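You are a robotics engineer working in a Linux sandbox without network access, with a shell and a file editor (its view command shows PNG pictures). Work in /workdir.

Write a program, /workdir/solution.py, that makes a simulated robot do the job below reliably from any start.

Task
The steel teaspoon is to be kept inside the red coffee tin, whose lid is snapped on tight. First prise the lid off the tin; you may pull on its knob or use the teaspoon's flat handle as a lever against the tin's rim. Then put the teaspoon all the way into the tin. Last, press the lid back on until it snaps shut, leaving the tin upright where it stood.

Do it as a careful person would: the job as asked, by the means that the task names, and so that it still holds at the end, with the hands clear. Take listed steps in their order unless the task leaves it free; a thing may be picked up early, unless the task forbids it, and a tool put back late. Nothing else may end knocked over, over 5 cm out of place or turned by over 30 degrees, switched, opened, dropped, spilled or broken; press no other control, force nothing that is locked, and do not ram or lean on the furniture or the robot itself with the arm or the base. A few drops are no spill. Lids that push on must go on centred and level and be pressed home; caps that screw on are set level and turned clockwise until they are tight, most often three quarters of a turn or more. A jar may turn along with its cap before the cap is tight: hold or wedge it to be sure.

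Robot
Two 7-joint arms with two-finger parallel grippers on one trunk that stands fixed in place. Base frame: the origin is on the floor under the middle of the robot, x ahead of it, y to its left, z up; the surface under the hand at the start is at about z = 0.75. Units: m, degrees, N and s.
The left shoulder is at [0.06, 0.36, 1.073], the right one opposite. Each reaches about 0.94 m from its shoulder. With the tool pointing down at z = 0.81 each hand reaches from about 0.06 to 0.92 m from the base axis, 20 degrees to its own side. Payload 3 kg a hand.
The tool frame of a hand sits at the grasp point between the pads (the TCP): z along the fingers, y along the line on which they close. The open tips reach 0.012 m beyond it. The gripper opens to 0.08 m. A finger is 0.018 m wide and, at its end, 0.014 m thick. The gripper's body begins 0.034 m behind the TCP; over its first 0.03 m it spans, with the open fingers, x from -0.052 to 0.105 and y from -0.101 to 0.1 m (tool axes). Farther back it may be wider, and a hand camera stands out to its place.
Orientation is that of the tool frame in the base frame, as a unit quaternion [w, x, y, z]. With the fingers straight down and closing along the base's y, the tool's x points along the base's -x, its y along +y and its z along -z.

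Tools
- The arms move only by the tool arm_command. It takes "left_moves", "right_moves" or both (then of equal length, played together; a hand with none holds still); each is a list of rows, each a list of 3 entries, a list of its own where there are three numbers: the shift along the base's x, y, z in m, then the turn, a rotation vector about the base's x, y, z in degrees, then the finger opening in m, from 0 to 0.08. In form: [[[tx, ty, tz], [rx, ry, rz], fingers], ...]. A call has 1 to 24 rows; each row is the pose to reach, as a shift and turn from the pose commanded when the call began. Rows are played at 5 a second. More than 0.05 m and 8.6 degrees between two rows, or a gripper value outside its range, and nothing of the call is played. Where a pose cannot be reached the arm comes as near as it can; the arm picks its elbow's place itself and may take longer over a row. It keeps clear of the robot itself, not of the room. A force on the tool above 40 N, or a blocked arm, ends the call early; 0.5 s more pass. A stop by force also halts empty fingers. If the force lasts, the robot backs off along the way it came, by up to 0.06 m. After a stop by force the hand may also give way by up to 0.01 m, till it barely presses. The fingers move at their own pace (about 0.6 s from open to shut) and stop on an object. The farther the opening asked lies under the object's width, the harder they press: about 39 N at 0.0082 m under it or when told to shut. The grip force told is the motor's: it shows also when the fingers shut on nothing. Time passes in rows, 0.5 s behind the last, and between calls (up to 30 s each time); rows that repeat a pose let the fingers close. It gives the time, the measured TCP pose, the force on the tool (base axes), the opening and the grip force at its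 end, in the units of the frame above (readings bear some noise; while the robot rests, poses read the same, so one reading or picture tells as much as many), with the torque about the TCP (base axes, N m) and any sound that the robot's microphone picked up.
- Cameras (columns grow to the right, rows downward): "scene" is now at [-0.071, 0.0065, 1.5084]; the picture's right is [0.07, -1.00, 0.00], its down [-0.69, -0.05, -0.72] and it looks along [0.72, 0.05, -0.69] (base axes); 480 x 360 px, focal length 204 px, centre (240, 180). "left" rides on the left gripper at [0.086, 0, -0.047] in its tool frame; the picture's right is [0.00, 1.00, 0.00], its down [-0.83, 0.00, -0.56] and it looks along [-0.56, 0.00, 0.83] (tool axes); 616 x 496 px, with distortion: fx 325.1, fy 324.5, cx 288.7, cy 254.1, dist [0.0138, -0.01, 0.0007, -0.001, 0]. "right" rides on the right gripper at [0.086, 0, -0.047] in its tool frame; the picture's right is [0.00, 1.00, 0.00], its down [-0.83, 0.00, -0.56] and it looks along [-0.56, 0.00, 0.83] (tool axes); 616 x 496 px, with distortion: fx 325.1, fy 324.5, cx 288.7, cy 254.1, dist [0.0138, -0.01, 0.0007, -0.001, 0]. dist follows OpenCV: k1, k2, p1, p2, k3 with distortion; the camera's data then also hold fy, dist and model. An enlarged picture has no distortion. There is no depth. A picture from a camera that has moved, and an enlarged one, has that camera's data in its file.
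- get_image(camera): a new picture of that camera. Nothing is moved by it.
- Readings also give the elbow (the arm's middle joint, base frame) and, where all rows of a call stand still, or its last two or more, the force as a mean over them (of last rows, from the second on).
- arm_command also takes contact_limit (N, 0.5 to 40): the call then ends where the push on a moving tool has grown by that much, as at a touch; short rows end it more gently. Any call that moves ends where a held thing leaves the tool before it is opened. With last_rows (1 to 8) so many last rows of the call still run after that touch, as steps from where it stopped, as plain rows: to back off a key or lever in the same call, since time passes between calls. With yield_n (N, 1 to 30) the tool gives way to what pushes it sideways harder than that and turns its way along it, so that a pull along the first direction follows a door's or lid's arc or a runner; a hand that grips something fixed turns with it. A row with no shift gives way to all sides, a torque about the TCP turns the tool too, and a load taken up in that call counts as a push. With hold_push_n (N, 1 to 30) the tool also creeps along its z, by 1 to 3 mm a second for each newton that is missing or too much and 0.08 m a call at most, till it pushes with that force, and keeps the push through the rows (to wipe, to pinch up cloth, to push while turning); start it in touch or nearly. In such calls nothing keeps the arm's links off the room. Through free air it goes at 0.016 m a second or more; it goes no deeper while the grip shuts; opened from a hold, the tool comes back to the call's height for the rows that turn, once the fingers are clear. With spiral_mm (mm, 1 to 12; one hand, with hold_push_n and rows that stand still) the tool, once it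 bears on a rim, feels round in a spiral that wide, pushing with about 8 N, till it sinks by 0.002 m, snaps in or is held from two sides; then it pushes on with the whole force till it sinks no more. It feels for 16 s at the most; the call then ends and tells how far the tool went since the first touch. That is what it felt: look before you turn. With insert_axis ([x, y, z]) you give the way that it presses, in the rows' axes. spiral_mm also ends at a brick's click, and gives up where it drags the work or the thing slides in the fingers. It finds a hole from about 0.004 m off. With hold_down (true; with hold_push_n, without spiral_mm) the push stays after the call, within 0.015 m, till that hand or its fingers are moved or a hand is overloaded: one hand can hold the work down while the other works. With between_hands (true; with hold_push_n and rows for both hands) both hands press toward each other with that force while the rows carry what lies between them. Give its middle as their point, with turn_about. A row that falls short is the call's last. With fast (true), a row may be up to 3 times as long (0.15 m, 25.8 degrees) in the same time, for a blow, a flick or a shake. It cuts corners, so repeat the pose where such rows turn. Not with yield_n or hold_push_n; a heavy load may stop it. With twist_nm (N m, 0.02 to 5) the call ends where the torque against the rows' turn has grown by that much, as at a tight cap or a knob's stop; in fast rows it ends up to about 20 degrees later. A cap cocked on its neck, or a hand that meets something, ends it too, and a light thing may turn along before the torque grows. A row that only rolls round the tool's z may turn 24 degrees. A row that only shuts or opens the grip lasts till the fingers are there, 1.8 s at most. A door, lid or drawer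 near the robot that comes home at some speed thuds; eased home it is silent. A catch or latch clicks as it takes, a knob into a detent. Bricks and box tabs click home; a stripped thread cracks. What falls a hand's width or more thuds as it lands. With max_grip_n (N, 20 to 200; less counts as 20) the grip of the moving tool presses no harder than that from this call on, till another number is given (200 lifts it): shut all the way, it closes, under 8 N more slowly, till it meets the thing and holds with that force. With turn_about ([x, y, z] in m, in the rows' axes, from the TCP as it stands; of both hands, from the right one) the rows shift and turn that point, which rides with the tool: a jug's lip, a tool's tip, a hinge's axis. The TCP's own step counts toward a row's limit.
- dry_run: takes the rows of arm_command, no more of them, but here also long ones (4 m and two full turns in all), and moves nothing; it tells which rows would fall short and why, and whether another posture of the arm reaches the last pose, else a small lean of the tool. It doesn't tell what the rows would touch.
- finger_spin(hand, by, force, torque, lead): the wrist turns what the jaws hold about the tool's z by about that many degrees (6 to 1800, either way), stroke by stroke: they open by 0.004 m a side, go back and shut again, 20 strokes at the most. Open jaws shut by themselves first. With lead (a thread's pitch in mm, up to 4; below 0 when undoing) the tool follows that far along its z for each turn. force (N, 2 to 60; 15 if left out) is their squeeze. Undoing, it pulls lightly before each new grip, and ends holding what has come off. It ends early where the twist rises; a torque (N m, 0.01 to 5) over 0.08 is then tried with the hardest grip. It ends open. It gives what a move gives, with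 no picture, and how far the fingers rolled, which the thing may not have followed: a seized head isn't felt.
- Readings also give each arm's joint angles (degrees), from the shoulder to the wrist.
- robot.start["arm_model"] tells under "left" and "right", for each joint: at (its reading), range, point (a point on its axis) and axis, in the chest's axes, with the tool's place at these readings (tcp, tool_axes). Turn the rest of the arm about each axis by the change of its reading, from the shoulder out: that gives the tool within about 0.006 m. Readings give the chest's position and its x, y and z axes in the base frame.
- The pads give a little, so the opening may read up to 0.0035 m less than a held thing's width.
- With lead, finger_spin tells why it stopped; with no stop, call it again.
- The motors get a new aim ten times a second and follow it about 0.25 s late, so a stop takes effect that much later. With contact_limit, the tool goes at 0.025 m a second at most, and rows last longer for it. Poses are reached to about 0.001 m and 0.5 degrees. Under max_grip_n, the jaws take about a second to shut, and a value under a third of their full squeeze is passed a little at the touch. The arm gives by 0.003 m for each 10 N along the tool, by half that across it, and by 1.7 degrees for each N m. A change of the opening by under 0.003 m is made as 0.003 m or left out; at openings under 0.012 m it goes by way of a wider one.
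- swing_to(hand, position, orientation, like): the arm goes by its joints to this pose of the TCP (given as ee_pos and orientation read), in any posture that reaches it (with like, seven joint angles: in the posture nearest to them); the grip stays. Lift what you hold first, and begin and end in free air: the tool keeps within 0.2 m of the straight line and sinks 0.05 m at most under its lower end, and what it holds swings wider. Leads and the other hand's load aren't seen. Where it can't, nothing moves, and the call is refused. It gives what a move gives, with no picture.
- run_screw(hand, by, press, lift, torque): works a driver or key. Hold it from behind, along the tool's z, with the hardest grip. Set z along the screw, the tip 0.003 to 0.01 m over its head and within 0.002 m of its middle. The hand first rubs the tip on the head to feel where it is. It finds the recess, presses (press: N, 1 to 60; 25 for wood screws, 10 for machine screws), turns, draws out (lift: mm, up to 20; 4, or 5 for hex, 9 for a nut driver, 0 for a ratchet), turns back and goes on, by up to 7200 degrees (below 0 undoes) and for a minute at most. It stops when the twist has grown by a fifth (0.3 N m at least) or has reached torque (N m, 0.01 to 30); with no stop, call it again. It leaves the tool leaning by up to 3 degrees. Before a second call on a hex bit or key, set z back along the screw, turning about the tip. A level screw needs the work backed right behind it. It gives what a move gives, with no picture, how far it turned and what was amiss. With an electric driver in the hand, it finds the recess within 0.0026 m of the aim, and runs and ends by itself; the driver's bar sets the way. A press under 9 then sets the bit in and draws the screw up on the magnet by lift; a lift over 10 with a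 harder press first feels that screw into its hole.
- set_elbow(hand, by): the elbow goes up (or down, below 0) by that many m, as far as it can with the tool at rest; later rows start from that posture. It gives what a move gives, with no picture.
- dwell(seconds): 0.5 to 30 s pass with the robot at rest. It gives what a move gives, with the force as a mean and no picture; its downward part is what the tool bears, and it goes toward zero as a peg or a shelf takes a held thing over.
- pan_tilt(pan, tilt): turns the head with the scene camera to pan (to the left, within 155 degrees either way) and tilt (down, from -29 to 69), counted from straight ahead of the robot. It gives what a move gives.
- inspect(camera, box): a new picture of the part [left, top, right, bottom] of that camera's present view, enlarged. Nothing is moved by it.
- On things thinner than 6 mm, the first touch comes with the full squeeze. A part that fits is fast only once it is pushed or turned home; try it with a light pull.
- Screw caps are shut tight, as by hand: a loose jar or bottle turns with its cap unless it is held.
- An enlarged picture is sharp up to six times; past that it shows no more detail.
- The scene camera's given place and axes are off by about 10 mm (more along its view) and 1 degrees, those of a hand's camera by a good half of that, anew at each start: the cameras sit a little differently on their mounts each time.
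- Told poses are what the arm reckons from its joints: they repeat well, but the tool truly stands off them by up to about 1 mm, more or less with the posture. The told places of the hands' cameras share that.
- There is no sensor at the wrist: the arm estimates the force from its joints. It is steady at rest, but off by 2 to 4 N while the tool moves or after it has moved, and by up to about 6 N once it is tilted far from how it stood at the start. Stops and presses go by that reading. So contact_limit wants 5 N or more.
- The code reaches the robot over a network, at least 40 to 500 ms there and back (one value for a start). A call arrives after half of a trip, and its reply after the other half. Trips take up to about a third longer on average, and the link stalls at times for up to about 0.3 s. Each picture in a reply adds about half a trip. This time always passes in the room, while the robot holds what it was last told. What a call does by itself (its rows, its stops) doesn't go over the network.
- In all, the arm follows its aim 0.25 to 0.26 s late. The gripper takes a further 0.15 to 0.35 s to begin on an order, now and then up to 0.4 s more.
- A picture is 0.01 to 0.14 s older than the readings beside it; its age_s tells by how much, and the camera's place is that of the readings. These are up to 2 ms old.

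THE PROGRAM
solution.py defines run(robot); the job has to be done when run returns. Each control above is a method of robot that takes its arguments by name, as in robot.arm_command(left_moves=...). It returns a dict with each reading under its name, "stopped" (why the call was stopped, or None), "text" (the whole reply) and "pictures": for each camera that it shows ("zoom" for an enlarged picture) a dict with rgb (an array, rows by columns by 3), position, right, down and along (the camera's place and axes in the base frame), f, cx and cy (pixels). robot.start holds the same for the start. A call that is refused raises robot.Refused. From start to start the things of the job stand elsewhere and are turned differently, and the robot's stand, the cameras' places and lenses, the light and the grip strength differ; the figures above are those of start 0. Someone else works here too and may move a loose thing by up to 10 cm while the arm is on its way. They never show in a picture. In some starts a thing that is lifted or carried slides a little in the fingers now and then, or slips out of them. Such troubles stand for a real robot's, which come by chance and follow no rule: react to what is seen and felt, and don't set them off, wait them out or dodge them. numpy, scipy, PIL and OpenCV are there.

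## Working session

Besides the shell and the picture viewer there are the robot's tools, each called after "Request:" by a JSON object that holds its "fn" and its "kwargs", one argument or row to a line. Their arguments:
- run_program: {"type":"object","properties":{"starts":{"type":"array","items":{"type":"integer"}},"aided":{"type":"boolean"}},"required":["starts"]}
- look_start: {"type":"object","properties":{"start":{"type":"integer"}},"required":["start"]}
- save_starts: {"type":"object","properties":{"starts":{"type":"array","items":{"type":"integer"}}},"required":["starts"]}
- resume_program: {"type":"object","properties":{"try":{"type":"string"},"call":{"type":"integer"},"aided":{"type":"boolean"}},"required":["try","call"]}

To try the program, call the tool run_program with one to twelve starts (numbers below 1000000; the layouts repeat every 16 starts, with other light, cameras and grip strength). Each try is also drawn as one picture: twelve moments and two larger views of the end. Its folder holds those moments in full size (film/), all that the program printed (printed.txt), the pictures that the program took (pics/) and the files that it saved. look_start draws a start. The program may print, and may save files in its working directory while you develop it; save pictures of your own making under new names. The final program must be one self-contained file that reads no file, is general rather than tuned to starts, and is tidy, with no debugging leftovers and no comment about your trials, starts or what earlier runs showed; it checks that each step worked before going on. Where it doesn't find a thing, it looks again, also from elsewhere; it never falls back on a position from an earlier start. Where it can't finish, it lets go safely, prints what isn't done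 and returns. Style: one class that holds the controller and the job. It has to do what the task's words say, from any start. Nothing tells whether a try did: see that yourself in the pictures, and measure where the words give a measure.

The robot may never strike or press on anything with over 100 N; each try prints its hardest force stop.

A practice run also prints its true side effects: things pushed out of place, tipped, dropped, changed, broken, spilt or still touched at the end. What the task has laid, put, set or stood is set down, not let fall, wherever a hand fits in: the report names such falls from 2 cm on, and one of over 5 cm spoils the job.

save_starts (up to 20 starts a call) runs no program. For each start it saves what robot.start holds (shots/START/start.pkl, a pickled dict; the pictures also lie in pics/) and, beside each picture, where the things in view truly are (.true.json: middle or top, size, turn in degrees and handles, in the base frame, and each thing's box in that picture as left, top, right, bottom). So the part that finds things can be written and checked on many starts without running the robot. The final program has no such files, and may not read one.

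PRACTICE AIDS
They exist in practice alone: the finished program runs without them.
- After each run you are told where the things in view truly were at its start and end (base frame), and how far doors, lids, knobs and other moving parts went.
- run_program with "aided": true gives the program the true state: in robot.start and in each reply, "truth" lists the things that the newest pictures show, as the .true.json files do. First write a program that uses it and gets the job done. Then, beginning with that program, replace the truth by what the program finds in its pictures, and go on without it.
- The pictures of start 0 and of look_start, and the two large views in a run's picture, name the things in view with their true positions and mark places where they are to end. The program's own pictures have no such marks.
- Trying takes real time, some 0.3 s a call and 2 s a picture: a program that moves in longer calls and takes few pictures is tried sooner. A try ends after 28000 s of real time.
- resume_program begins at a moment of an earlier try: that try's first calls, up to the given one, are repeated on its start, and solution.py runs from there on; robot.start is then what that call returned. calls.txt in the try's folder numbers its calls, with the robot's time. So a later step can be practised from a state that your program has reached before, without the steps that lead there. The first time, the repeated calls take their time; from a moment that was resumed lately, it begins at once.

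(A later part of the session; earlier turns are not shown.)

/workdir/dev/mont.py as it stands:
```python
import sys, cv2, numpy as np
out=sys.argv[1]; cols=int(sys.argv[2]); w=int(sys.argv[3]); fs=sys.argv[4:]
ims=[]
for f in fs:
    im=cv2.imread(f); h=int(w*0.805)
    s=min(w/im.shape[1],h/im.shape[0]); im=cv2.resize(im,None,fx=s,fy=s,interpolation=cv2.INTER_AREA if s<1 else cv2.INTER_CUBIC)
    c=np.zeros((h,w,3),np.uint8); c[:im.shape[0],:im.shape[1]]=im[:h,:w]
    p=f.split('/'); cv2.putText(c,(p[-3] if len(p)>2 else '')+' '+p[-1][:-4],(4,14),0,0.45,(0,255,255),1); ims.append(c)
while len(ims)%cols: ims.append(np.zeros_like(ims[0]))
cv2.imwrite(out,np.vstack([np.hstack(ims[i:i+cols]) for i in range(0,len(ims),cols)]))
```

```bash
cd /workdir && sed -n 840,1260p solution.py
```

```text
    def best_grasp(self, name, grasps, limit=np.inf):
        """The index of the cheapest grasp that fits and costs less than the limit, or None."""
        costs = [self.grasp_cost(grasp) for grasp in grasps]
        return next((i for i in np.argsort(costs, kind="stable")
                     if costs[i] < limit and self.fits(*grasps[i][:4], name)), None)

    def approach(self, name, grasps, check):
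        """Bring open fingers round a thing, looking again over it and at it, in case it has moved.

        grasps() lists the ways to grip the thing as it lies, always in the same order. Returns the hand.
        """
        for _ in range(6):
            choice = self.best_grasp(name, grasps())
            if choice is None:
                raise RuntimeError(f"no hand gets at the {name}")
            hand, place, axes, opening, way_in, _ = grasp = grasps()[choice]
            self.vain_grasps.append(grasp)
            self.travel(hand, place - 0.075 * way_in, axes, opening)
            check(self.look(hand))
            hand, place, axes, opening, way_in, _ = grasps()[choice]
            if not self.is_near(hand, place - 0.075 * way_in, axes, 0.014, 12):
                continue
            self.move(hand, place - 0.03 * way_in, axes, step=0.015)
            if not self.move(hand, place - 0.005 * way_in, axes, step=0.005, touch=7):
                self.move(hand, place, axes, step=0.0015, touch=7)
            try:
                check(self.look(hand))
            except RuntimeError:
                self.move(hand, place - 0.075 * way_in, axes, step=0.02)
                raise
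            if self.is_near(hand, *grasps()[choice][1:3], 0.005, 10):
                return hand
            self.move(hand, place - 0.075 * way_in, axes, step=0.02)
        raise RuntimeError(f"the hand did not get round the {name}")

    def set_down(self, hand):
        """Lower the held thing onto a free part of the table until it touches, and let go."""
        load, axes = self.load[hand], self.pose(hand)[1]
        foot, level = load.footing or load.pose
        axes = turn(turn_vector(axes @ level, UP)) @ axes
        opening = self.width(hand) + 0.02
        if load.name == "spoon":  # it may have swung round in the fingers and hang lower by that sag
            spots, sag = self.free_spots(self.work_spot(), 0.13), SPOON_END
        else:
            near = self.tin + [-0.12, -0.2, 0] if hand == RIGHT else self.work_spot(-0.05)
            spots, sag = self.free_spots(near, 0.11), 0.02
        for spot, spin in ((spot, spin) for spot in spots for spin in sorted(range(-150, 181, 30), key=abs)):
            turned = turn(spin * UP) @ axes
            place = spot - turned @ foot
            if self.fits(hand, place, turned, opening):
                break
        else:
            raise RuntimeError(f"there is no room for the {load.name}")
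        self.carry(hand, place + sag * UP, turned)
        self.move(hand, place - 0.01 * UP, turned, step=0.003, touch=6)
        self.release(hand, opening)
        self.move(hand, place + 0.07 * UP, turned, step=0.02)

    # ------------------------------------------------------------------ the tin

    def slide_tin_away(self, point):
        """Slide the tin to a free place, a hand's width farther from this point."""
        spots = self.tin + 0.1 * bearing(heading(self.tin - point) + np.array([0, 30, -30, 60, -60, 90, -90]))
        spots = spots[(spots[:, 0] > self.table_edge + 0.1) & (apart(spots, SHOULDER[RIGHT]) < 0.87)]
        self.slide_tin(spot for spot in spots
                       if not self.collides(lathe("tin", spot), "tin") and self.is_clear(lathe("tin", spot)[::5]))

    def slide_tin(self, spots):
        """Pinch the open tin by its wall, and slide it to the first of these spots to which the right hand can."""
        for spot, side, lean in product(spots, (1, -1), (0, 8, 16, 24)):
            axes = attitude(self.outward(RIGHT, self.tin), lean)
            wall = side * TIN_RADIUS * axes[:, 1] + (TIN_HEIGHT - 0.006) * UP
            if all(self.fits(RIGHT, foot + wall, axes, 0.024, "tin") for foot in (self.tin, spot)):
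                break
        else:
            raise RuntimeError("there is no room to slide the tin")
        self.approach("tin", lambda: [Grasp(RIGHT, self.tin + wall, axes, 0.024, -UP, 0)], self.check_tin)
        feet = self.tin + 0.002 * UP, spot + 0.002 * UP, spot
        self.set_fingers(RIGHT, 0.0)
        try:
            self.follow(RIGHT, [(foot + wall, axes) for foot in feet], 0.01)
        finally:
            self.set_fingers(RIGHT, 0.024)
        self.tin = spot
        self.find_tin()

    # ------------------------------------------------------------------ the lid

    def knob_grasps(self):
        origin, axis = self.lid
        place = origin + KNOB_GRIP * axis
        axis = UP if axis[2] > 0.995 else axis
        least = self.lean_to_reach(RIGHT, self.tin + (SEAT + KNOB_GRIP) * UP)
        grasps = []
        for hand, spin, lean in product((RIGHT, LEFT), range(-165, 181, 15), (least, 0, 10, 20, 30, 40)):
            axes = turn(turn_vector(UP, axis)) @ attitude(self.outward(hand, place) + spin, lean)
            slant = angle_between(axes[:, 2], -UP)
            cost = slant + abs(spin) / 10 + 100 * (lean < least) + 200 * (hand == LEFT) if slant < 56 else np.inf
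            grasps.append(Grasp(hand, place, axes, 0.05, -axis if axis[2] > 0.7 else axes[:, 2], cost))
        return grasps

    def rim_grasps(self):
        origin, axis = self.lid
        grasps = []
        for hand, spin, side in product((RIGHT, LEFT), range(-165, 181, 15), (1, -1)):
            axes = turn(turn_vector(-UP, axis)) @ attitude(self.outward(hand, origin) + spin)
            place = origin + 0.001 * axis + side * (LID_RADIUS - 0.001) * axes[:, 1]
            cost = abs(spin) / 10 + 200 * (hand == LEFT) - 500 * (place[2] - origin[2])
            grasps.append(Grasp(hand, place, axes, 0.024, axis, cost))
        return grasps

    def take_lid(self):
        """Pick the lid up by its knob, off the tin or off the table. Returns the hand that has it."""
        if self.lid[1][2] < -0.3:
            self.turn_lid_over()
        hand = self.approach("lid", self.knob_grasps, self.check_lid)
        if self.tin_home is None:
            self.tin_home = self.tin
        self.grip(hand, "lid", 0.014, 0.026)
        place = self.pose(hand)[0]
        self.move(hand, place + 0.035 * UP, step=0.007)
        shot = self.look(hand)
        if self.shut:  # no pop was heard
            raised, standing = (self.likeness(shot, ["tin"], self.tin + lift * UP, self.lid) for lift in (0.035, 0))
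            if raised > standing:
                self.move(hand, place - 0.003 * UP, step=0.003, touch=7)
                self.release(hand, 0.05)
                raise RuntimeError("the tin came up with its lid")
            self.shut = False
        self.check_lid(shot)
        return hand

    def turn_lid_over(self):
        """Pinch a lid that lies on its back by the rim, pass its knob to the other hand and set it down."""
        giver = self.approach("lid", self.rim_grasps, self.check_lid)
        taker = OTHER[giver]
        self.grip(giver, "lid", EMPTY, 0.01, foot=at_height(self.lid[0], TABLE))
        facing = {hand: attitude(-90 * side, 78) for hand, side in SIDE.items()}
        self.travel(giver, self.work_spot(0.06) + 0.3 * UP - facing[giver] @ self.load[giver].pose[0], facing[giver])

        def grasps():
            return [Grasp(taker, self.lid[0] + KNOB_GRIP * self.lid[1], facing[taker], 0.05, -self.lid[1], 0)]

        self.approach("lid", grasps, self.check_lid)
        self.grip(taker, "lid", 0.014, 0.026)
        self.release(giver, 0.02)
        self.move(giver, self.pose(giver)[0] - 0.06 * facing[giver][:, 2], step=0.015)
        self.set_down(taker)
        self.check_lid(self.look(taker))

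    def seat_lid(self):
        """Centre the lid that the right hand holds over the tin, level it and press it down."""
        def pose_over_tin(height):
            axes = turn(turn_vector(self.lid[1], UP)) @ self.pose(RIGHT)[1]
            axes = turn((self.outward(RIGHT, self.tin) - self.posture(RIGHT, self.tin, axes)[1]) * UP) @ axes
            return self.tin + height * UP - axes @ self.load[RIGHT].pose[0], axes

        if not self.reaches(RIGHT, *pose_over_tin(TIN_HEIGHT + 0.025)):
            raise RuntimeError("the lid has to be gripped anew to reach the tin")
        self.travel(RIGHT, *pose_over_tin(TIN_HEIGHT + 0.025), height=CRUISE - 0.025)
        for _ in range(5):
            shot = self.look(RIGHT)
            self.check_lid(shot)
            self.check_tin(shot)
            origin, axis = self.lid
            if apart(origin, self.tin) > 0.003 or angle_between(axis, UP) > 2 or origin[2] > TABLE + TIN_HEIGHT + 0.016:
                self.move(RIGHT, *pose_over_tin(TIN_HEIGHT + 0.012), step=0.01)
                continue
            self.move(RIGHT, *pose_over_tin(TIN_HEIGHT + 0.005), step=0.005)
            self.move(RIGHT, *pose_over_tin(SEAT - 0.008), step=0.003, touch=12)
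            if self.shut or self.lid[0][2] < TABLE + SEAT + 0.004:
                self.release(RIGHT, 0.05)
                return
            self.move(RIGHT, self.pose(RIGHT)[0] + 0.014 * UP, step=0.005)
        raise RuntimeError("the lid does not go on")

    def press_lid(self, force):
        """Press on the knob with the shut fingertips."""
        knob = self.tin + (SEAT + KNOB_TOP) * UP
        axes = attitude(self.outward(RIGHT, knob), self.lean_to_reach(RIGHT, knob))
        place = knob - 0.012 * axes[:, 2]
        self.move(RIGHT, self.pose(RIGHT)[0] + 0.035 * UP, step=0.015)
        self.move(RIGHT, place + 0.012 * UP, axes, step=0.015)
        self.set_fingers(RIGHT, 0.0)
        self.move(RIGHT, place - 0.014 * UP, axes, step=0.003, touch=force)
        self.move(RIGHT, place + 0.02 * UP, axes, step=0.01)

    # ------------------------------------------------------------------ the spoon

    def spoon_grasps(self):
        """Cheapest are the grasps from which the left hand can pass the spoon on; the others only move it."""
        middle, bowl = self.spoon
        skews = 0, 10, -10, 20, -20, 35, -35, 55, -55
        slants = (0, 0), (7, 0), (14, 0), (21, 0), (0, 16), (0, -17), (0, -33)  # outward, and away from the camera
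        grasps = []
        for hand, flip, skew, (lean, pitch) in product(SIDE, (0, 180), skews, slants):
            axes = attitude(heading(bowl) + 180 + flip + skew, pitch)
            axes = turn(lean * bearing(self.outward(hand, middle) - 90)) @ axes
            for along, opening in (0, 0.03), (-0.03, 0.03), (-0.057, 0.03), (0.047, 0.046):
                opening += 0.0005 * abs(skew)
                tips = on_fingers(FINGERTIP, opening).reshape(-1, 3) @ axes.T
                place = at_height(middle + along * bowl - 0.005 * axes[:, 2], TABLE + 0.0012 - tips[:, 2].min())
                cost = abs(skew) + 1.5 * lean + abs(pitch) + 200 * abs(along)
                cost += 200 * (hand == RIGHT or any((flip, along, pitch)) or lean > 15 or abs(skew) > 40)
                pads_meet = place[2] - TABLE + (FINGERTIP * [1, 0, 1] @ axes[2]).min()
                if pads_meet > np.interp(along, SPOON[:, 0], SPOON[:, 2]) or self.would_knock(place, axes):
                    cost = np.inf
                cost += 600 * (place[0] < self.table_edge + 0.01)  # an overhanging part may droop
                grasps.append(Grasp(hand, place, axes, opening, -UP, cost))
        return grasps

    def would_knock(self, place, axes):
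        """Whether fingers that shut in this pose would swing the spoon against the tin or the lid."""
        middle, bowl = self.spoon
        straight = bearing(heading(bowl - (bowl @ axes[:, 1]) * axes[:, 1]))
        swung = place + ((middle - place) @ bowl) * straight, straight
        return straight @ bowl < 0.992 and self.collides(spoon_points(swung), margin=0.016)

    def free_spoon(self):
        """Find the spoon, sliding the tin aside if that may hide it, or keeps both hands from it."""
        try:
            self.find_spoon()
        except RuntimeError:
            if self.tin_is_home():
                self.slide_tin_away(self.tin + X)
            raise
        if apart(self.spoon[0], self.tin) < 0.16 and self.best_grasp("spoon", self.spoon_grasps(), 400) is None:
            self.slide_tin_away(min(spoon_points(self.spoon), key=lambda point: apart(point, self.tin)))
            self.find_spoon()

    def take_spoon(self):
        """Pick the spoon up with the left hand, first moving it elsewhere if it lies awkwardly."""
        for _ in range(3):
            self.free_spoon()
            hand = self.approach("spoon", self.spoon_grasps, self.check_spoon)
            self.grip(hand, "spoon", EMPTY, self.width(hand) - 0.01, foot=self.spoon[0])
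            middle, bowl = np.array(self.load[hand].pose) * [1, 0, 1]  # the fingers centre and straighten it
            self.load[hand].pose = middle, unit(bowl)
            self.spoon_lifted = True
            self.move(hand, self.pose(hand)[0] + 0.015 * UP, step=0.008)
            if hand == LEFT and unit(bowl)[0] > 0.965 and abs(middle @ bowl) < 0.015:
                return
            self.set_down(hand)
        raise RuntimeError("the spoon cannot be gripped well")

    def pass_spoon(self):
        """Give the spoon's handle from the left hand to the right."""
        middle, bowl = self.load[LEFT].pose
        face = np.cross(Y, bowl)
        handle = middle - (SPOON_END - HANDLE_GRIP) * bowl + 0.003 * face
        giver = attitude(-90, 45 - np.degrees(np.arcsin(bowl[2])))
        ahead = giver @ unit(bowl + 0.1 * face)
        taker = np.column_stack([-X, np.cross(X, ahead), ahead])
        for height, spot in product((0.1, 0.13, 0.22), islice(self.free_spots(self.work_spot(), 0.1), 60)):
            place = spot + height * UP
            stations = place + giver @ handle - np.outer([0, 0.06], ahead)
            if self.fits(LEFT, place, giver, 0.04) and all(self.fits(RIGHT, at, taker, 0.05) for at in stations):
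                break
        else:
            raise RuntimeError("there is no room to pass the spoon")
        self.carry(LEFT, place, giver)
        grasp = self.pose(LEFT)[0] + self.pose(LEFT)[1] @ handle
        self.travel(RIGHT, grasp - 0.06 * ahead, taker, 0.05)
        try:
            self.move(RIGHT, grasp, taker, step=0.015)
            self.grip(RIGHT, "spoon", EMPTY, 0.012, foot=grasp + SPOON_REACH * ahead)
        except RuntimeError:
            self.move(RIGHT, grasp - 0.06 * ahead, step=0.02)
            raise
        self.release(LEFT, 0.04)
        self.move(LEFT, place - 0.08 * giver[:, 2] + 0.02 * Y, step=0.02)
        self.rest(LEFT)

    def lower_spoon(self):
        """Lower the spoon into the tin, bowl first and leaning, and let go once it stands on the bottom."""
        spin = self.outward(RIGHT, self.tin)
        axes = attitude(spin, 20)

        def tip_at(height, ahead=0.0):
            return self.tin + height * UP + ahead * bearing(spin) - SPOON_REACH * axes[:, 2]

        for _ in range(4):
            above = tip_at(TIN_HEIGHT + 0.035)
            self.travel(RIGHT, above, axes, height=above[2])
            if self.check_tin(self.look(RIGHT)) > 0.012:
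                continue
            if not self.move(RIGHT, tip_at(TIN_HEIGHT - 0.02), axes, step=0.01, touch=7):
                self.move(RIGHT, tip_at(0.02, 0.027), axes, step=0.01, touch=7)
            if self.pose(RIGHT)[0][2] < tip_at(0.025)[2]:
                self.move(RIGHT, tip_at(-0.004, 0.027), axes, step=0.002, touch=5)
                if self.let_spoon_go():
                    return
        raise RuntimeError("the spoon does not go into the tin")

    def let_spoon_go(self):
        """Open, and push on a little to strip off a handle that clings to a pad. Tells whether it stayed behind."""
        load, (place, axes) = self.load[RIGHT], self.pose(RIGHT)
        self.release(RIGHT, 0.016)
        self.move(RIGHT, place + 0.009 * axes[:, 2], step=0.002, touch=15)
        self.move(RIGHT, place + 0.04 * UP, step=0.01)
        self.set_fingers(RIGHT, 0.0)
        if self.width(RIGHT) > EMPTY:
            self.load[RIGHT] = load
        return not self.load[RIGHT]

    # ------------------------------------------------------------------ the job

    def prepare(self):
        shots = []
        for hand, first in self.first_shots.items():
            self.rest(hand)
            shots += [first, self.photograph(hand)]
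            self.calibrate(shots[-2:])
        self.table_edge = self.spot_table_edge(shots)
        for shot in shots:
            self.survey(shot)
        self.spoon = self.spot_spoon(self.first_shots[LEFT])

    def open_tin(self):
        """See to it that the lid lies clear of the tin's mouth and of the spoon."""
        self.find_tin()
        self.find_lid()
        near_spoon = self.spoon and apart(self.lid[0], self.spoon[0]) < 0.17
        if near_spoon or apart(self.lid[0], self.tin) < 0.08:
            hand = self.take_lid()
            self.set_down(hand)
            self.check_lid(self.look(hand))

    def stow_spoon(self):
        if self.load[RIGHT]:
            self.find_tin()
        else:
            self.open_tin()
            if self.spoon_lifted and self.spoon_shows_in_tin(self.look_down_on_tin()):
                return
            self.take_spoon()
            self.pass_spoon()
        self.lower_spoon()
        if not self.spoon_shows_in_tin(self.look_down_on_tin()):
            raise RuntimeError("the spoon does not show in the tin")

    def tin_is_home(self):
        return self.tin_home is None or apart(self.tin, self.tin_home) < 0.02

    def return_tin(self):
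        if not self.tin_is_home():
            self.withdraw()
            self.find_tin()
            self.slide_tin([self.tin_home])
        if not self.tin_is_home():
            raise RuntimeError("the tin is not back in its place")

    def close_tin(self):
        self.find_tin()
        if self.shut:
            return
        self.find_lid()
        if self.take_lid() == LEFT:
            raise RuntimeError("the lid has to be laid nearer to the right hand")
        self.seat_lid()
        self.press_lid(15)
        if not self.shut:
            self.press_lid(28)
        if not self.shut:
            raise RuntimeError("the lid did not snap shut")
        self.find_tin()

    def withdraw(self, keep_spoon=False):
        """Set down what is held and take both hands out of the way; a passed spoon may be kept."""
        for hand in sorted(SIDE, key=lambda hand: bool(self.load[hand])):
            load = self.load[hand]
            if load and not (keep_spoon and load.name == "spoon" and load.pose[1][2] > 0.9):
                self.set_down(hand)
            self.rest(hand)

    def let_go(self):
        """Where nothing else works, lower what is held straight down until it touches, and open."""
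        for hand in filter(self.load.get, SIDE):
            self.move(hand, at_height(self.pose(hand)[0], TABLE), step=0.005, touch=6)
            self.release(hand, 0.05)
            self.rest(hand)

    def persist(self, step, tries=10):
        """Do a step, withdrawing and beginning it again after each mishap. Returns whether it got done."""
        for attempt in range(tries):
            try:
                if attempt:
                    self.withdraw(keep_spoon=True)
                step()
                return True
            except (RuntimeError, self.robot.Refused) as trouble:
                print(f"Mishap: {trouble}.")
        return False

    def run(self):
        stowed = self.persist(self.prepare) and self.persist(self.stow_spoon)
        self.persist(self.return_tin, tries=4)
        closed = stowed and self.persist(self.close_tin)
        if not self.persist(self.withdraw):
            self.persist(self.let_go, tries=1)
        if not self.tin_is_home():
            print("Not done: the tin is not where it stood.")
        if closed:
            print("The spoon is in the shut tin.")
        elif stowed:
            print("Not done: the spoon is in the tin, but the lid is not pressed shut.")
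        else:
            print(f"Not done: the spoon is not in the tin, and the lid is {'on' if self.shut else 'off'}.")


def run(robot):
    TinJob(robot).run()
```

Request:
{"fn": "run_program", "kwargs": {
  "starts": [200,201,202,203,204,205,206,207,208,209,210,211]
}}

```text
start 200: the program ran to its end; ended at 160 s after 92 calls; force stops 0; side effects: none; picture: runs/044_start200/film.png
truly, at the start (base frame, m): red coffee tin middle [0.795, -0.126, 0.817], turned 171.0 degrees; teaspoon middle [0.759, 0.201, 0.757], turned -53.0 degrees; coffee tin lid middle [0.795, -0.126, 0.893], turned 171.0 degrees
truly, at the end (base frame, m): red coffee tin middle [0.795, -0.126, 0.817], turned 172.0 degrees; teaspoon middle [0.787, -0.128, 0.81], turned 18.0 degrees
truly, parts that move: gas knob turns from 0 (shut) to 120 (open) degrees: 0 at the start, 0 to 0 on the way, 0 at the end; igniter button slides from 0 (shut) to 4 (open) mm: -0 at the start, -0 to -0 on the way, -0 at the end
The spoon is in the shut tin.

start 201: the program ran to its end; ended at 193 s after 92 calls; force stops 0; side effects: none; picture: runs/044_start201/film.png
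truly, at the start (base frame, m): red coffee tin middle [0.84, -0.155, 0.817], turned -179.0 degrees; teaspoon middle [0.625, 0.001, 0.757], turned -134.0 degrees; coffee tin lid middle [0.84, -0.155, 0.893], turned -179.0 degrees
truly, at the end (base frame, m): red coffee tin middle [0.84, -0.155, 0.817], turned -179.0 degrees; teaspoon middle [0.832, -0.16, 0.814], turned 27.0 degrees
truly, parts that move: gas knob turns from 0 (shut) to 120 (open) degrees: 0 at the start, 0 to 0 on the way, 0 at the end; igniter button slides from 0 (shut) to 4 (open) mm: -0 at the start, -0 to -0 on the way, -0 at the end
The spoon is in the shut tin.

start 202: the program ran to its end; ended at 151 s after 92 calls; force stops 0; side effects: none; picture: runs/044_start202/film.png
truly, at the start (base frame, m): red coffee tin middle [0.819, -0.147, 0.817], turned 33.0 degrees; teaspoon middle [0.56, 0.041, 0.757], turned -43.0 degrees
truly, at the end (base frame, m): red coffee tin middle [0.819, -0.147, 0.817], turned 33.0 degrees; teaspoon middle [0.812, -0.152, 0.814], turned 37.0 degrees
truly, parts that move: gas knob turns from 0 (shut) to 120 (open) degrees: 0 at the start, 0 to 0 on the way, 0 at the end; igniter button slides from 0 (shut) to 4 (open) mm: -0 at the start, -0 to -0 on the way, -0 at the end
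The spoon is in the shut tin.

start 203: the program ran to its end; ended at 161 s after 91 calls; force stops 0; side effects: none; picture: runs/044_start203/film.png
truly, at the start (base frame, m): red coffee tin middle [0.697, -0.052, 0.817], turned -151.0 degrees; teaspoon middle [0.508, 0.042, 0.757], turned 123.0 degrees; coffee tin lid middle [0.697, -0.052, 0.893], turned -151.0 degrees
truly, at the end (base frame, m): red coffee tin middle [0.697, -0.052, 0.817], turned -151.0 degrees; teaspoon middle [0.697, -0.052, 0.807], turned 35.0 degrees; coffee tin lid middle [0.697, -0.052, 0.893], turned -17.0 degrees
truly, parts that move: gas knob turns from 0 (shut) to 120 (open) degrees: 0 at the start, 0 to 0 on the way, 0 at the end; igniter button slides from 0 (shut) to 4 (open) mm: -0 at the start, -0 to -0 on the way, -0 at the end
The spoon is in the shut tin.

start 204: the program ran to its end; ended at 177 s after 92 calls; force stops 0; side effects: none; picture: runs/044_start204/film.png
truly, at the start (base frame, m): red coffee tin middle [0.634, -0.173, 0.817], turned 24.0 degrees; teaspoon middle [0.559, 0.148, 0.757], turned -34.0 degrees; coffee tin lid middle [0.634, -0.173, 0.893], turned 24.0 degrees
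truly, at the end (base frame, m): red coffee tin middle [0.634, -0.173, 0.817], turned 24.0 degrees; teaspoon middle [0.62, -0.179, 0.817], turned 20.0 degrees; coffee tin lid middle [0.634, -0.173, 0.893], turned 89.0 degrees
truly, parts that move: gas knob turns from 0 (shut) to 120 (open) degrees: 0 at the start, 0 to 0 on the way, 0 at the end; igniter button slides from 0 (shut) to 4 (open) mm: -0 at the start, -0 to -0 on the way, -0 at the end
The spoon is in the shut tin.

start 205: the program ran to its end; ended at 176 s after 92 calls; force stops 0; side effects: none; picture: runs/044_start205/film.png
truly, at the start (base frame, m): red coffee tin middle [0.755, -0.028, 0.817], turned 74.0 degrees; teaspoon middle [0.633, 0.073, 0.757], turned -91.0 degrees; coffee tin lid middle [0.755, -0.028, 0.893], turned 74.0 degrees
truly, at the end (base frame, m): red coffee tin middle [0.755, -0.028, 0.817], turned 74.0 degrees; teaspoon middle [0.747, -0.033, 0.815], turned 34.0 degrees
truly, parts that move: gas knob turns from 0 (shut) to 120 (open) degrees: 0 at the start, 0 to 0 on the way, 0 at the end; igniter button slides from 0 (shut) to 4 (open) mm: -0 at the start, -0 to -0 on the way, -0 at the end
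The spoon is in the shut tin.

start 206: the program ran to its end; ended at 151 s after 93 calls; force stops 0; side effects: none; picture: runs/044_start206/film.png
truly, at the start (base frame, m): red coffee tin middle [0.758, -0.005, 0.817], turned 66.0 degrees; teaspoon middle [0.698, 0.17, 0.757], turned 142.0 degrees; coffee tin lid middle [0.758, -0.005, 0.893], turned 66.0 degrees
truly, at the end (base frame, m): red coffee tin middle [0.758, -0.006, 0.817], turned 66.0 degrees; teaspoon middle [0.759, -0.007, 0.806], turned 39.0 degrees
truly, parts that move: gas knob turns from 0 (shut) to 120 (open) degrees: 0 at the start, 0 to 0 on the way, 0 at the end
The spoon is in the shut tin.

start 207: the program ran to its end; ended at 148 s after 91 calls; force stops 0; side effects: none; picture: runs/044_start207/film.png
truly, at the start (base frame, m): red coffee tin middle [0.639, -0.115, 0.817], turned 154.0 degrees; teaspoon middle [0.513, 0.065, 0.757], turned 96.0 degrees; coffee tin lid middle [0.639, -0.115, 0.893], turned 154.0 degrees
truly, at the end (base frame, m): red coffee tin middle [0.639, -0.115, 0.817], turned 154.0 degrees; teaspoon middle [0.639, -0.115, 0.806], turned 51.0 degrees; coffee tin lid middle [0.639, -0.115, 0.892], turned 173.0 degrees
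truly, parts that move: igniter button slides from 0 (shut) to 4 (open) mm: -0 at the start, -0 to -0 on the way, -0 at the end
The spoon is in the shut tin.

start 208: the program ran to its end; ended at 148 s after 91 calls; force stops 0; side effects: none; picture: runs/044_start208/film.png
truly, at the start (base frame, m): red coffee tin middle [0.844, -0.033, 0.817], turned -160.0 degrees; teaspoon middle [0.803, 0.192, 0.757], turned 145.0 degrees; coffee tin lid middle [0.844, -0.033, 0.893], turned -160.0 degrees
truly, at the end (base frame, m): red coffee tin middle [0.844, -0.033, 0.817], turned -160.0 degrees; teaspoon middle [0.846, -0.036, 0.806], turned 38.0 degrees
truly, parts that move: gas knob turns from 0 (shut) to 120 (open) degrees: 0 at the start, 0 to 0 on the way, 0 at the end; igniter button slides from 0 (shut) to 4 (open) mm: -0 at the start, -0 to -0 on the way, -0 at the end
The spoon is in the shut tin.

start 209: the program ran to its end; ended at 179 s after 91 calls; force stops 0; side effects: none; picture: runs/044_start209/film.png
truly, at the start (base frame, m): red coffee tin middle [0.849, -0.125, 0.817], turned -160.0 degrees; teaspoon middle [0.579, -0.048, 0.757], turned 84.0 degrees
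truly, at the end (base frame, m): red coffee tin middle [0.849, -0.125, 0.817], turned -160.0 degrees; teaspoon middle [0.848, -0.123, 0.806], turned 28.0 degrees
truly, parts that move: gas knob turns from 0 (shut) to 120 (open) degrees: 0 at the start, 0 to 0 on the way, 0 at the end; igniter button slides from 0 (shut) to 4 (open) mm: -0 at the start, -0 to -0 on the way, -0 at the end
The spoon is in the shut tin.

start 210: the program ran to its end; ended at 390 s after 195 calls; force stops 0; side effects: none; picture: runs/044_start210/film.png
truly, at the start (base frame, m): red coffee tin middle [0.77, -0.003, 0.817], turned 33.0 degrees; teaspoon middle [0.559, 0.118, 0.757], turned 123.0 degrees; coffee tin lid middle [0.77, -0.003, 0.893], turned 33.0 degrees
truly, at the end (base frame, m): red coffee tin middle [0.77, -0.003, 0.817], turned 33.0 degrees; teaspoon middle [0.875, 0.112, 0.757], turned -152.0 degrees; coffee tin lid middle [0.644, -0.2, 0.772], turned 33.0 degrees
Mishap: the spoon slipped out of the right hand.
Mishap: the spoon slipped out of the left hand.
Mishap: the spoon is not where it was.
Mishap: the left hand did not get the spoon.
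Mishap: no hand gets at the spoon.
Mishap: no hand gets at the spoon.
Mishap: no hand gets at the spoon.
Mishap: no hand gets at the spoon.
Mishap: no hand gets at the spoon.
Mishap: no hand gets at the spoon.
Not done: the spoon is not in the tin, and the lid is off.

start 211: the program ran to its end; ended at 155 s after 94 calls; force stops 0; side effects: none; picture: runs/044_start211/film.png
truly, at the start (base frame, m): red coffee tin middle [0.687, -0.034, 0.817], turned 179.0 degrees; teaspoon middle [0.638, 0.092, 0.757], turned -22.0 degrees; coffee tin lid middle [0.687, -0.034, 0.893], turned 179.0 degrees
truly, at the end (base frame, m): red coffee tin middle [0.687, -0.034, 0.817], turned 178.0 degrees; teaspoon middle [0.687, -0.034, 0.806], turned 46.0 degrees
The spoon is in the shut tin.
```

View /workdir/runs/044_start210/film.png

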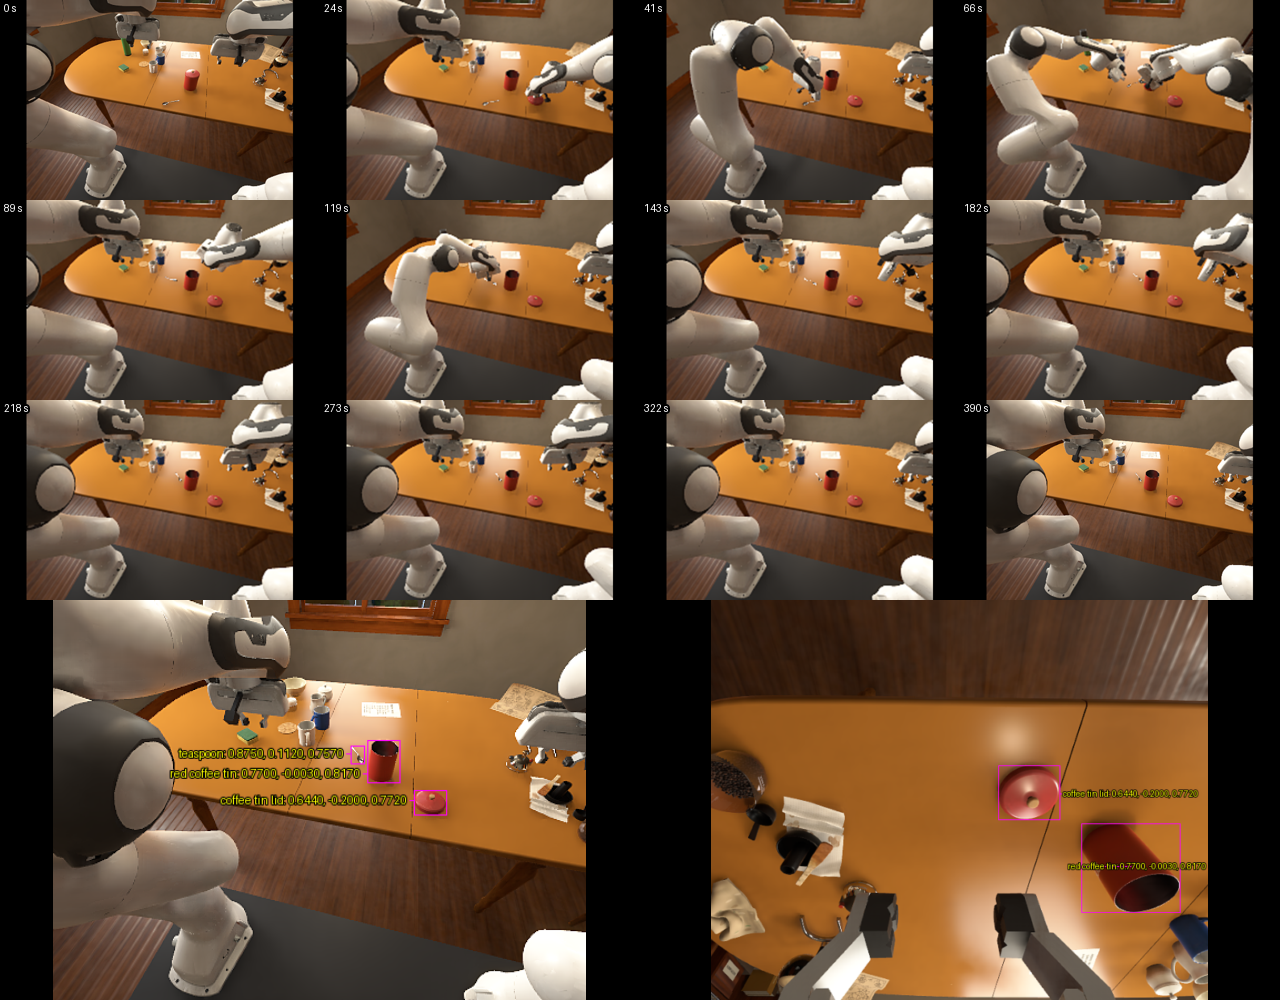

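```bash
cd /workdir/runs/044_start210 && ls . pics film | head -100; cat calls.txt | cut -c1-220 | sed -n 1,200p
```

```text
.:
calls.txt
film
film.png
pics
printed.txt
solution.py

film:
00_0s.png
01_24s.png
02_41s.png
03_66s.png
04_89s.png
05_119s.png
06_143s.png
07_182s.png
08_218s.png
09_273s.png
10_322s.png
11_390s.png

pics:
000_left.json
000_left.png
000_right.json
000_right.png
000_scene.json
000_scene.png
002_left.json
002_left.png
004_right.json
004_right.png
007_right.json
007_right.png
009_right.json
009_right.png
014_right.json
014_right.png
018_right.json
018_right.png
025_right.json
025_right.png
030_left.json
030_left.png
033_left.json
033_left.png
039_left.json
039_left.png
060_right.json
060_right.png
062_right.json
062_right.png
067_right.json
067_right.png
072_left.json
072_left.png
076_left.json
076_left.png
081_left.json
081_left.png
090_right.json
090_right.png
092_right.json
092_right.png
097_right.json
097_right.png
102_left.json
102_left.png
106_left.json
106_left.png
110_left.json
110_left.png
116_right.json
116_right.png
119_right.json
119_right.png
123_right.json
123_right.png
129_left.json
129_left.png
133_left.json
133_left.png
137_left.json
137_left.png
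144_right.json
144_right.png
147_right.json
147_right.png
151_right.json
151_right.png
156_left.json
156_left.png
159_right.json
159_right.png
162_right.json
162_right.png
166_right.json
166_right.png
171_left.json
1 1.2 s arm_command
2 1.4 s get_image
3 3.6 s arm_command
4 3.7 s get_image
5 6.9 s arm_command
6 7.0 s get_image
7 9.8 s arm_command
8 9.9 s get_image
9 12.1 s arm_command
10 13.9 s arm_command
11 15.4 s arm_command
12 15.5 s get_image
13 17.9 s arm_command
14 19.8 s arm_command
15 19.9 s get_image
16 23.6 s arm_command
17 26.1 s arm_command
18 28.0 s arm_command
19 29.5 s arm_command
20 29.6 s get_image
21 31.5 s arm_command
22 33.5 s arm_command
23 36.1 s arm_command
24 36.3 s get_image
25 38.7 s arm_command
26 41.1 s arm_command
27 41.3 s get_image
28 43.2 s arm_command
29 45.1 s arm_command
30 46.5 s arm_command
31 46.7 s get_image
32 49.2 s arm_command
33 50.3 s arm_command
34 53.4 s arm_command
35 56.4 s arm_command
36 57.4 s arm_command
37 59.1 s arm_command
38 61.6 s arm_command
39 64.0 s arm_command
40 65.7 s arm_command
41 66.9 s arm_command
42 71.0 s arm_command
43 73.8 s swing_to
44 75.8 s arm_command
45 78.9 s arm_command
46 81.5 s arm_command
47 81.7 s get_image
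48 83.5 s arm_command
49 83.6 s get_image
50 88.6 s arm_command
51 90.9 s arm_command
52 91.7 s arm_command
53 91.9 s get_image
54 96.7 s arm_command
55 99.3 s arm_command
56 101.3 s arm_command
57 101.5 s get_image
58 105.8 s arm_command
59 107.6 s arm_command
60 107.8 s get_image
61 109.5 s arm_command
62 111.2 s arm_command
63 112.6 s arm_command
64 112.8 s get_image
65 115.3 s arm_command
66 116.4 s arm_command
67 119.0 s arm_command
68 120.9 s arm_command
69 123.5 s arm_command
70 126.0 s arm_command
71 126.1 s get_image
72 128.7 s arm_command
73 128.8 s get_image
74 134.6 s arm_command
75 136.8 s arm_command
76 137.7 s arm_command
77 137.8 s get_image
78 142.6 s arm_command
79 145.2 s arm_command
80 147.5 s arm_command
81 147.7 s get_image
82 151.3 s arm_command
83 152.9 s arm_command
84 153.1 s get_image
85 154.9 s arm_command
86 156.6 s arm_command
87 158.1 s arm_command
88 158.2 s get_image
89 159.8 s arm_command
90 161.4 s arm_command
91 164.0 s arm_command
92 166.5 s arm_command
93 166.6 s get_image
94 168.4 s arm_command
95 168.6 s get_image
96 173.6 s arm_command
97 175.9 s arm_command
98 176.7 s arm_command
99 176.9 s get_image
100 181.7 s arm_command
101 184.5 s arm_command
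102 187.1 s swing_to
103 189.4 s arm_command
104 189.5 s get_image
105 194.7 s arm_command
106 196.5 s arm_command
107 196.7 s get_image
108 198.4 s arm_command
109 200.1 s arm_command
110 201.5 s arm_command
111 201.7 s get_image
112 204.2 s arm_command
113 206.3 s arm_command
114 208.4 s arm_command
115 213.8 s arm_command
116 216.3 s arm_command
117 216.4 s get_image
118 218.2 s arm_command
119 218.4 s get_image
120 223.4 s arm_command
121 225.8 s arm_command
122 226.6 s arm_command
123 226.8 s get_image
124 231.6 s arm_command
125 234.2 s arm_command
126 237.2 s arm_command
127 237.4 s get_image
128 241.2 s arm_command
129 243.7 s arm_command
130 243.8 s get_image
131 245.6 s arm_command
132 245.8 s get_image
133 250.9 s arm_command
134 253.2 s arm_command
135 254.0 s arm_command
136 254.2 s get_image
137 259.0 s arm_command
138 261.8 s arm_command
139 264.1 s arm_command
140 264.3 s get_image
141 267.4 s arm_command
142 270.1 s arm_command
143 270.2 s get_image
144 272.7 s arm_command
145 272.9 s get_image
146 278.1 s arm_command
147 280.4 s arm_command
148 281.2 s arm_command
149 281.4 s get_image
150 286.2 s arm_command
151 288.8 s arm_command
152 294.2 s swing_to
153 297.2 s arm_command
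154 297.3 s get_image
155 301.1 s arm_command
156 303.6 s arm_command
157 303.7 s get_image
158 305.5 s arm_command
159 305.6 s get_image
160 310.7 s arm_command
161 312.9 s arm_command
162 314.5 s arm_command
163 314.7 s get_image
164 319.5 s arm_command
165 322.2 s arm_command
166 325.2 s arm_command
167 325.4 s get_image
168 329.2 s arm_command
169 331.6 s arm_command
170 331.8 s get_image
171 334.3 s arm_command
172 334.5 s get_image
173 340.3 s arm_command
174 342.5 s arm_command
175 343.5 s arm_command
176 343.7 s get_image
177 348.5 s arm_command
178 351.1 s arm_command
179 353.4 s arm_command
180 353.5 s get_image
181 356.6 s arm_command
182 359.1 s arm_command
183 359.2 s get_image
184 361.3 s arm_command
185 361.4 s get_image
186 366.6 s arm_command
187 368.8 s arm_command
188 369.7 s arm_command
189 369.8 s get_image
190 374.7 s arm_command
191 377.4 s arm_command
192 382.5 s swing_to
193 385.5 s arm_command
194 385.6 s get_image
195 389.5 s arm_command
```

```bash
cd /workdir/runs/044_start210 && ls pics/*.png | sed -n 18,60p | tr '\n' ' '; cd /workdir; P=runs/044_start210/pics; python3 dev/mont.py my/m.png 3 500 $P/072_left.png $P/076_left.png $P/081_left.png $P/102_left.png $P/106_left.png $P/110_left.png $P/129_left.png $P/133_left.png $P/137_left.png $P/156_left.png $P/171_left.png; ls dev
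```

```text
pics/076_left.png pics/081_left.png pics/090_right.png pics/092_right.png pics/097_right.png pics/102_left.png pics/106_left.png pics/110_left.png pics/116_right.png pics/119_right.png pics/123_right.png pics/129_left.png pics/133_left.png pics/137_left.png pics/144_right.png pics/147_right.png pics/151_right.png pics/156_left.png pics/159_right.png pics/162_right.png pics/166_right.png pics/171_left.png pics/174_right.png pics/177_right.png pics/181_right.png pics/187_left.png pics/190_right.png pics/193_right.png pics/197_right.png pics/202_left.png pics/205_right.png pics/207_right.png pics/212_right.png pics/216_left.png pics/220_right.png pics/222_right.png pics/226_right.png pics/232_left.png askew.py
base.py
beside.py
brink.py
c1.py
c2.py
c3.py
c4.py
c5.py
dry.py
e1.py
e10.py
e11.py
e12.py
e13.py
e14.py
e15.py
e16.py
e17.py
e18.py
e2.py
e3.py
e4.py
e5.py
e6.py
e7.py
e8.py
e9.py
ed.py
empty.py
invert.py
kin.py
log.sh
mont.py
mounts.pkl
off.py
resume.py
stuck.py
t1.py
t10.py
t11.py
t12.py
t13.py
t14.py
t15.py
t16.py
t17.py
t18.py
t19.py
t2.py
t20.py
t21.py
t22.py
t23.py
t24.py
t25.py
t26.py
t27.py
t28.py
t29.py
t3.py
t4.py
t5.py
t6.py
t7.py
t8.py
t9.py
vis0.py
wrap.py
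```

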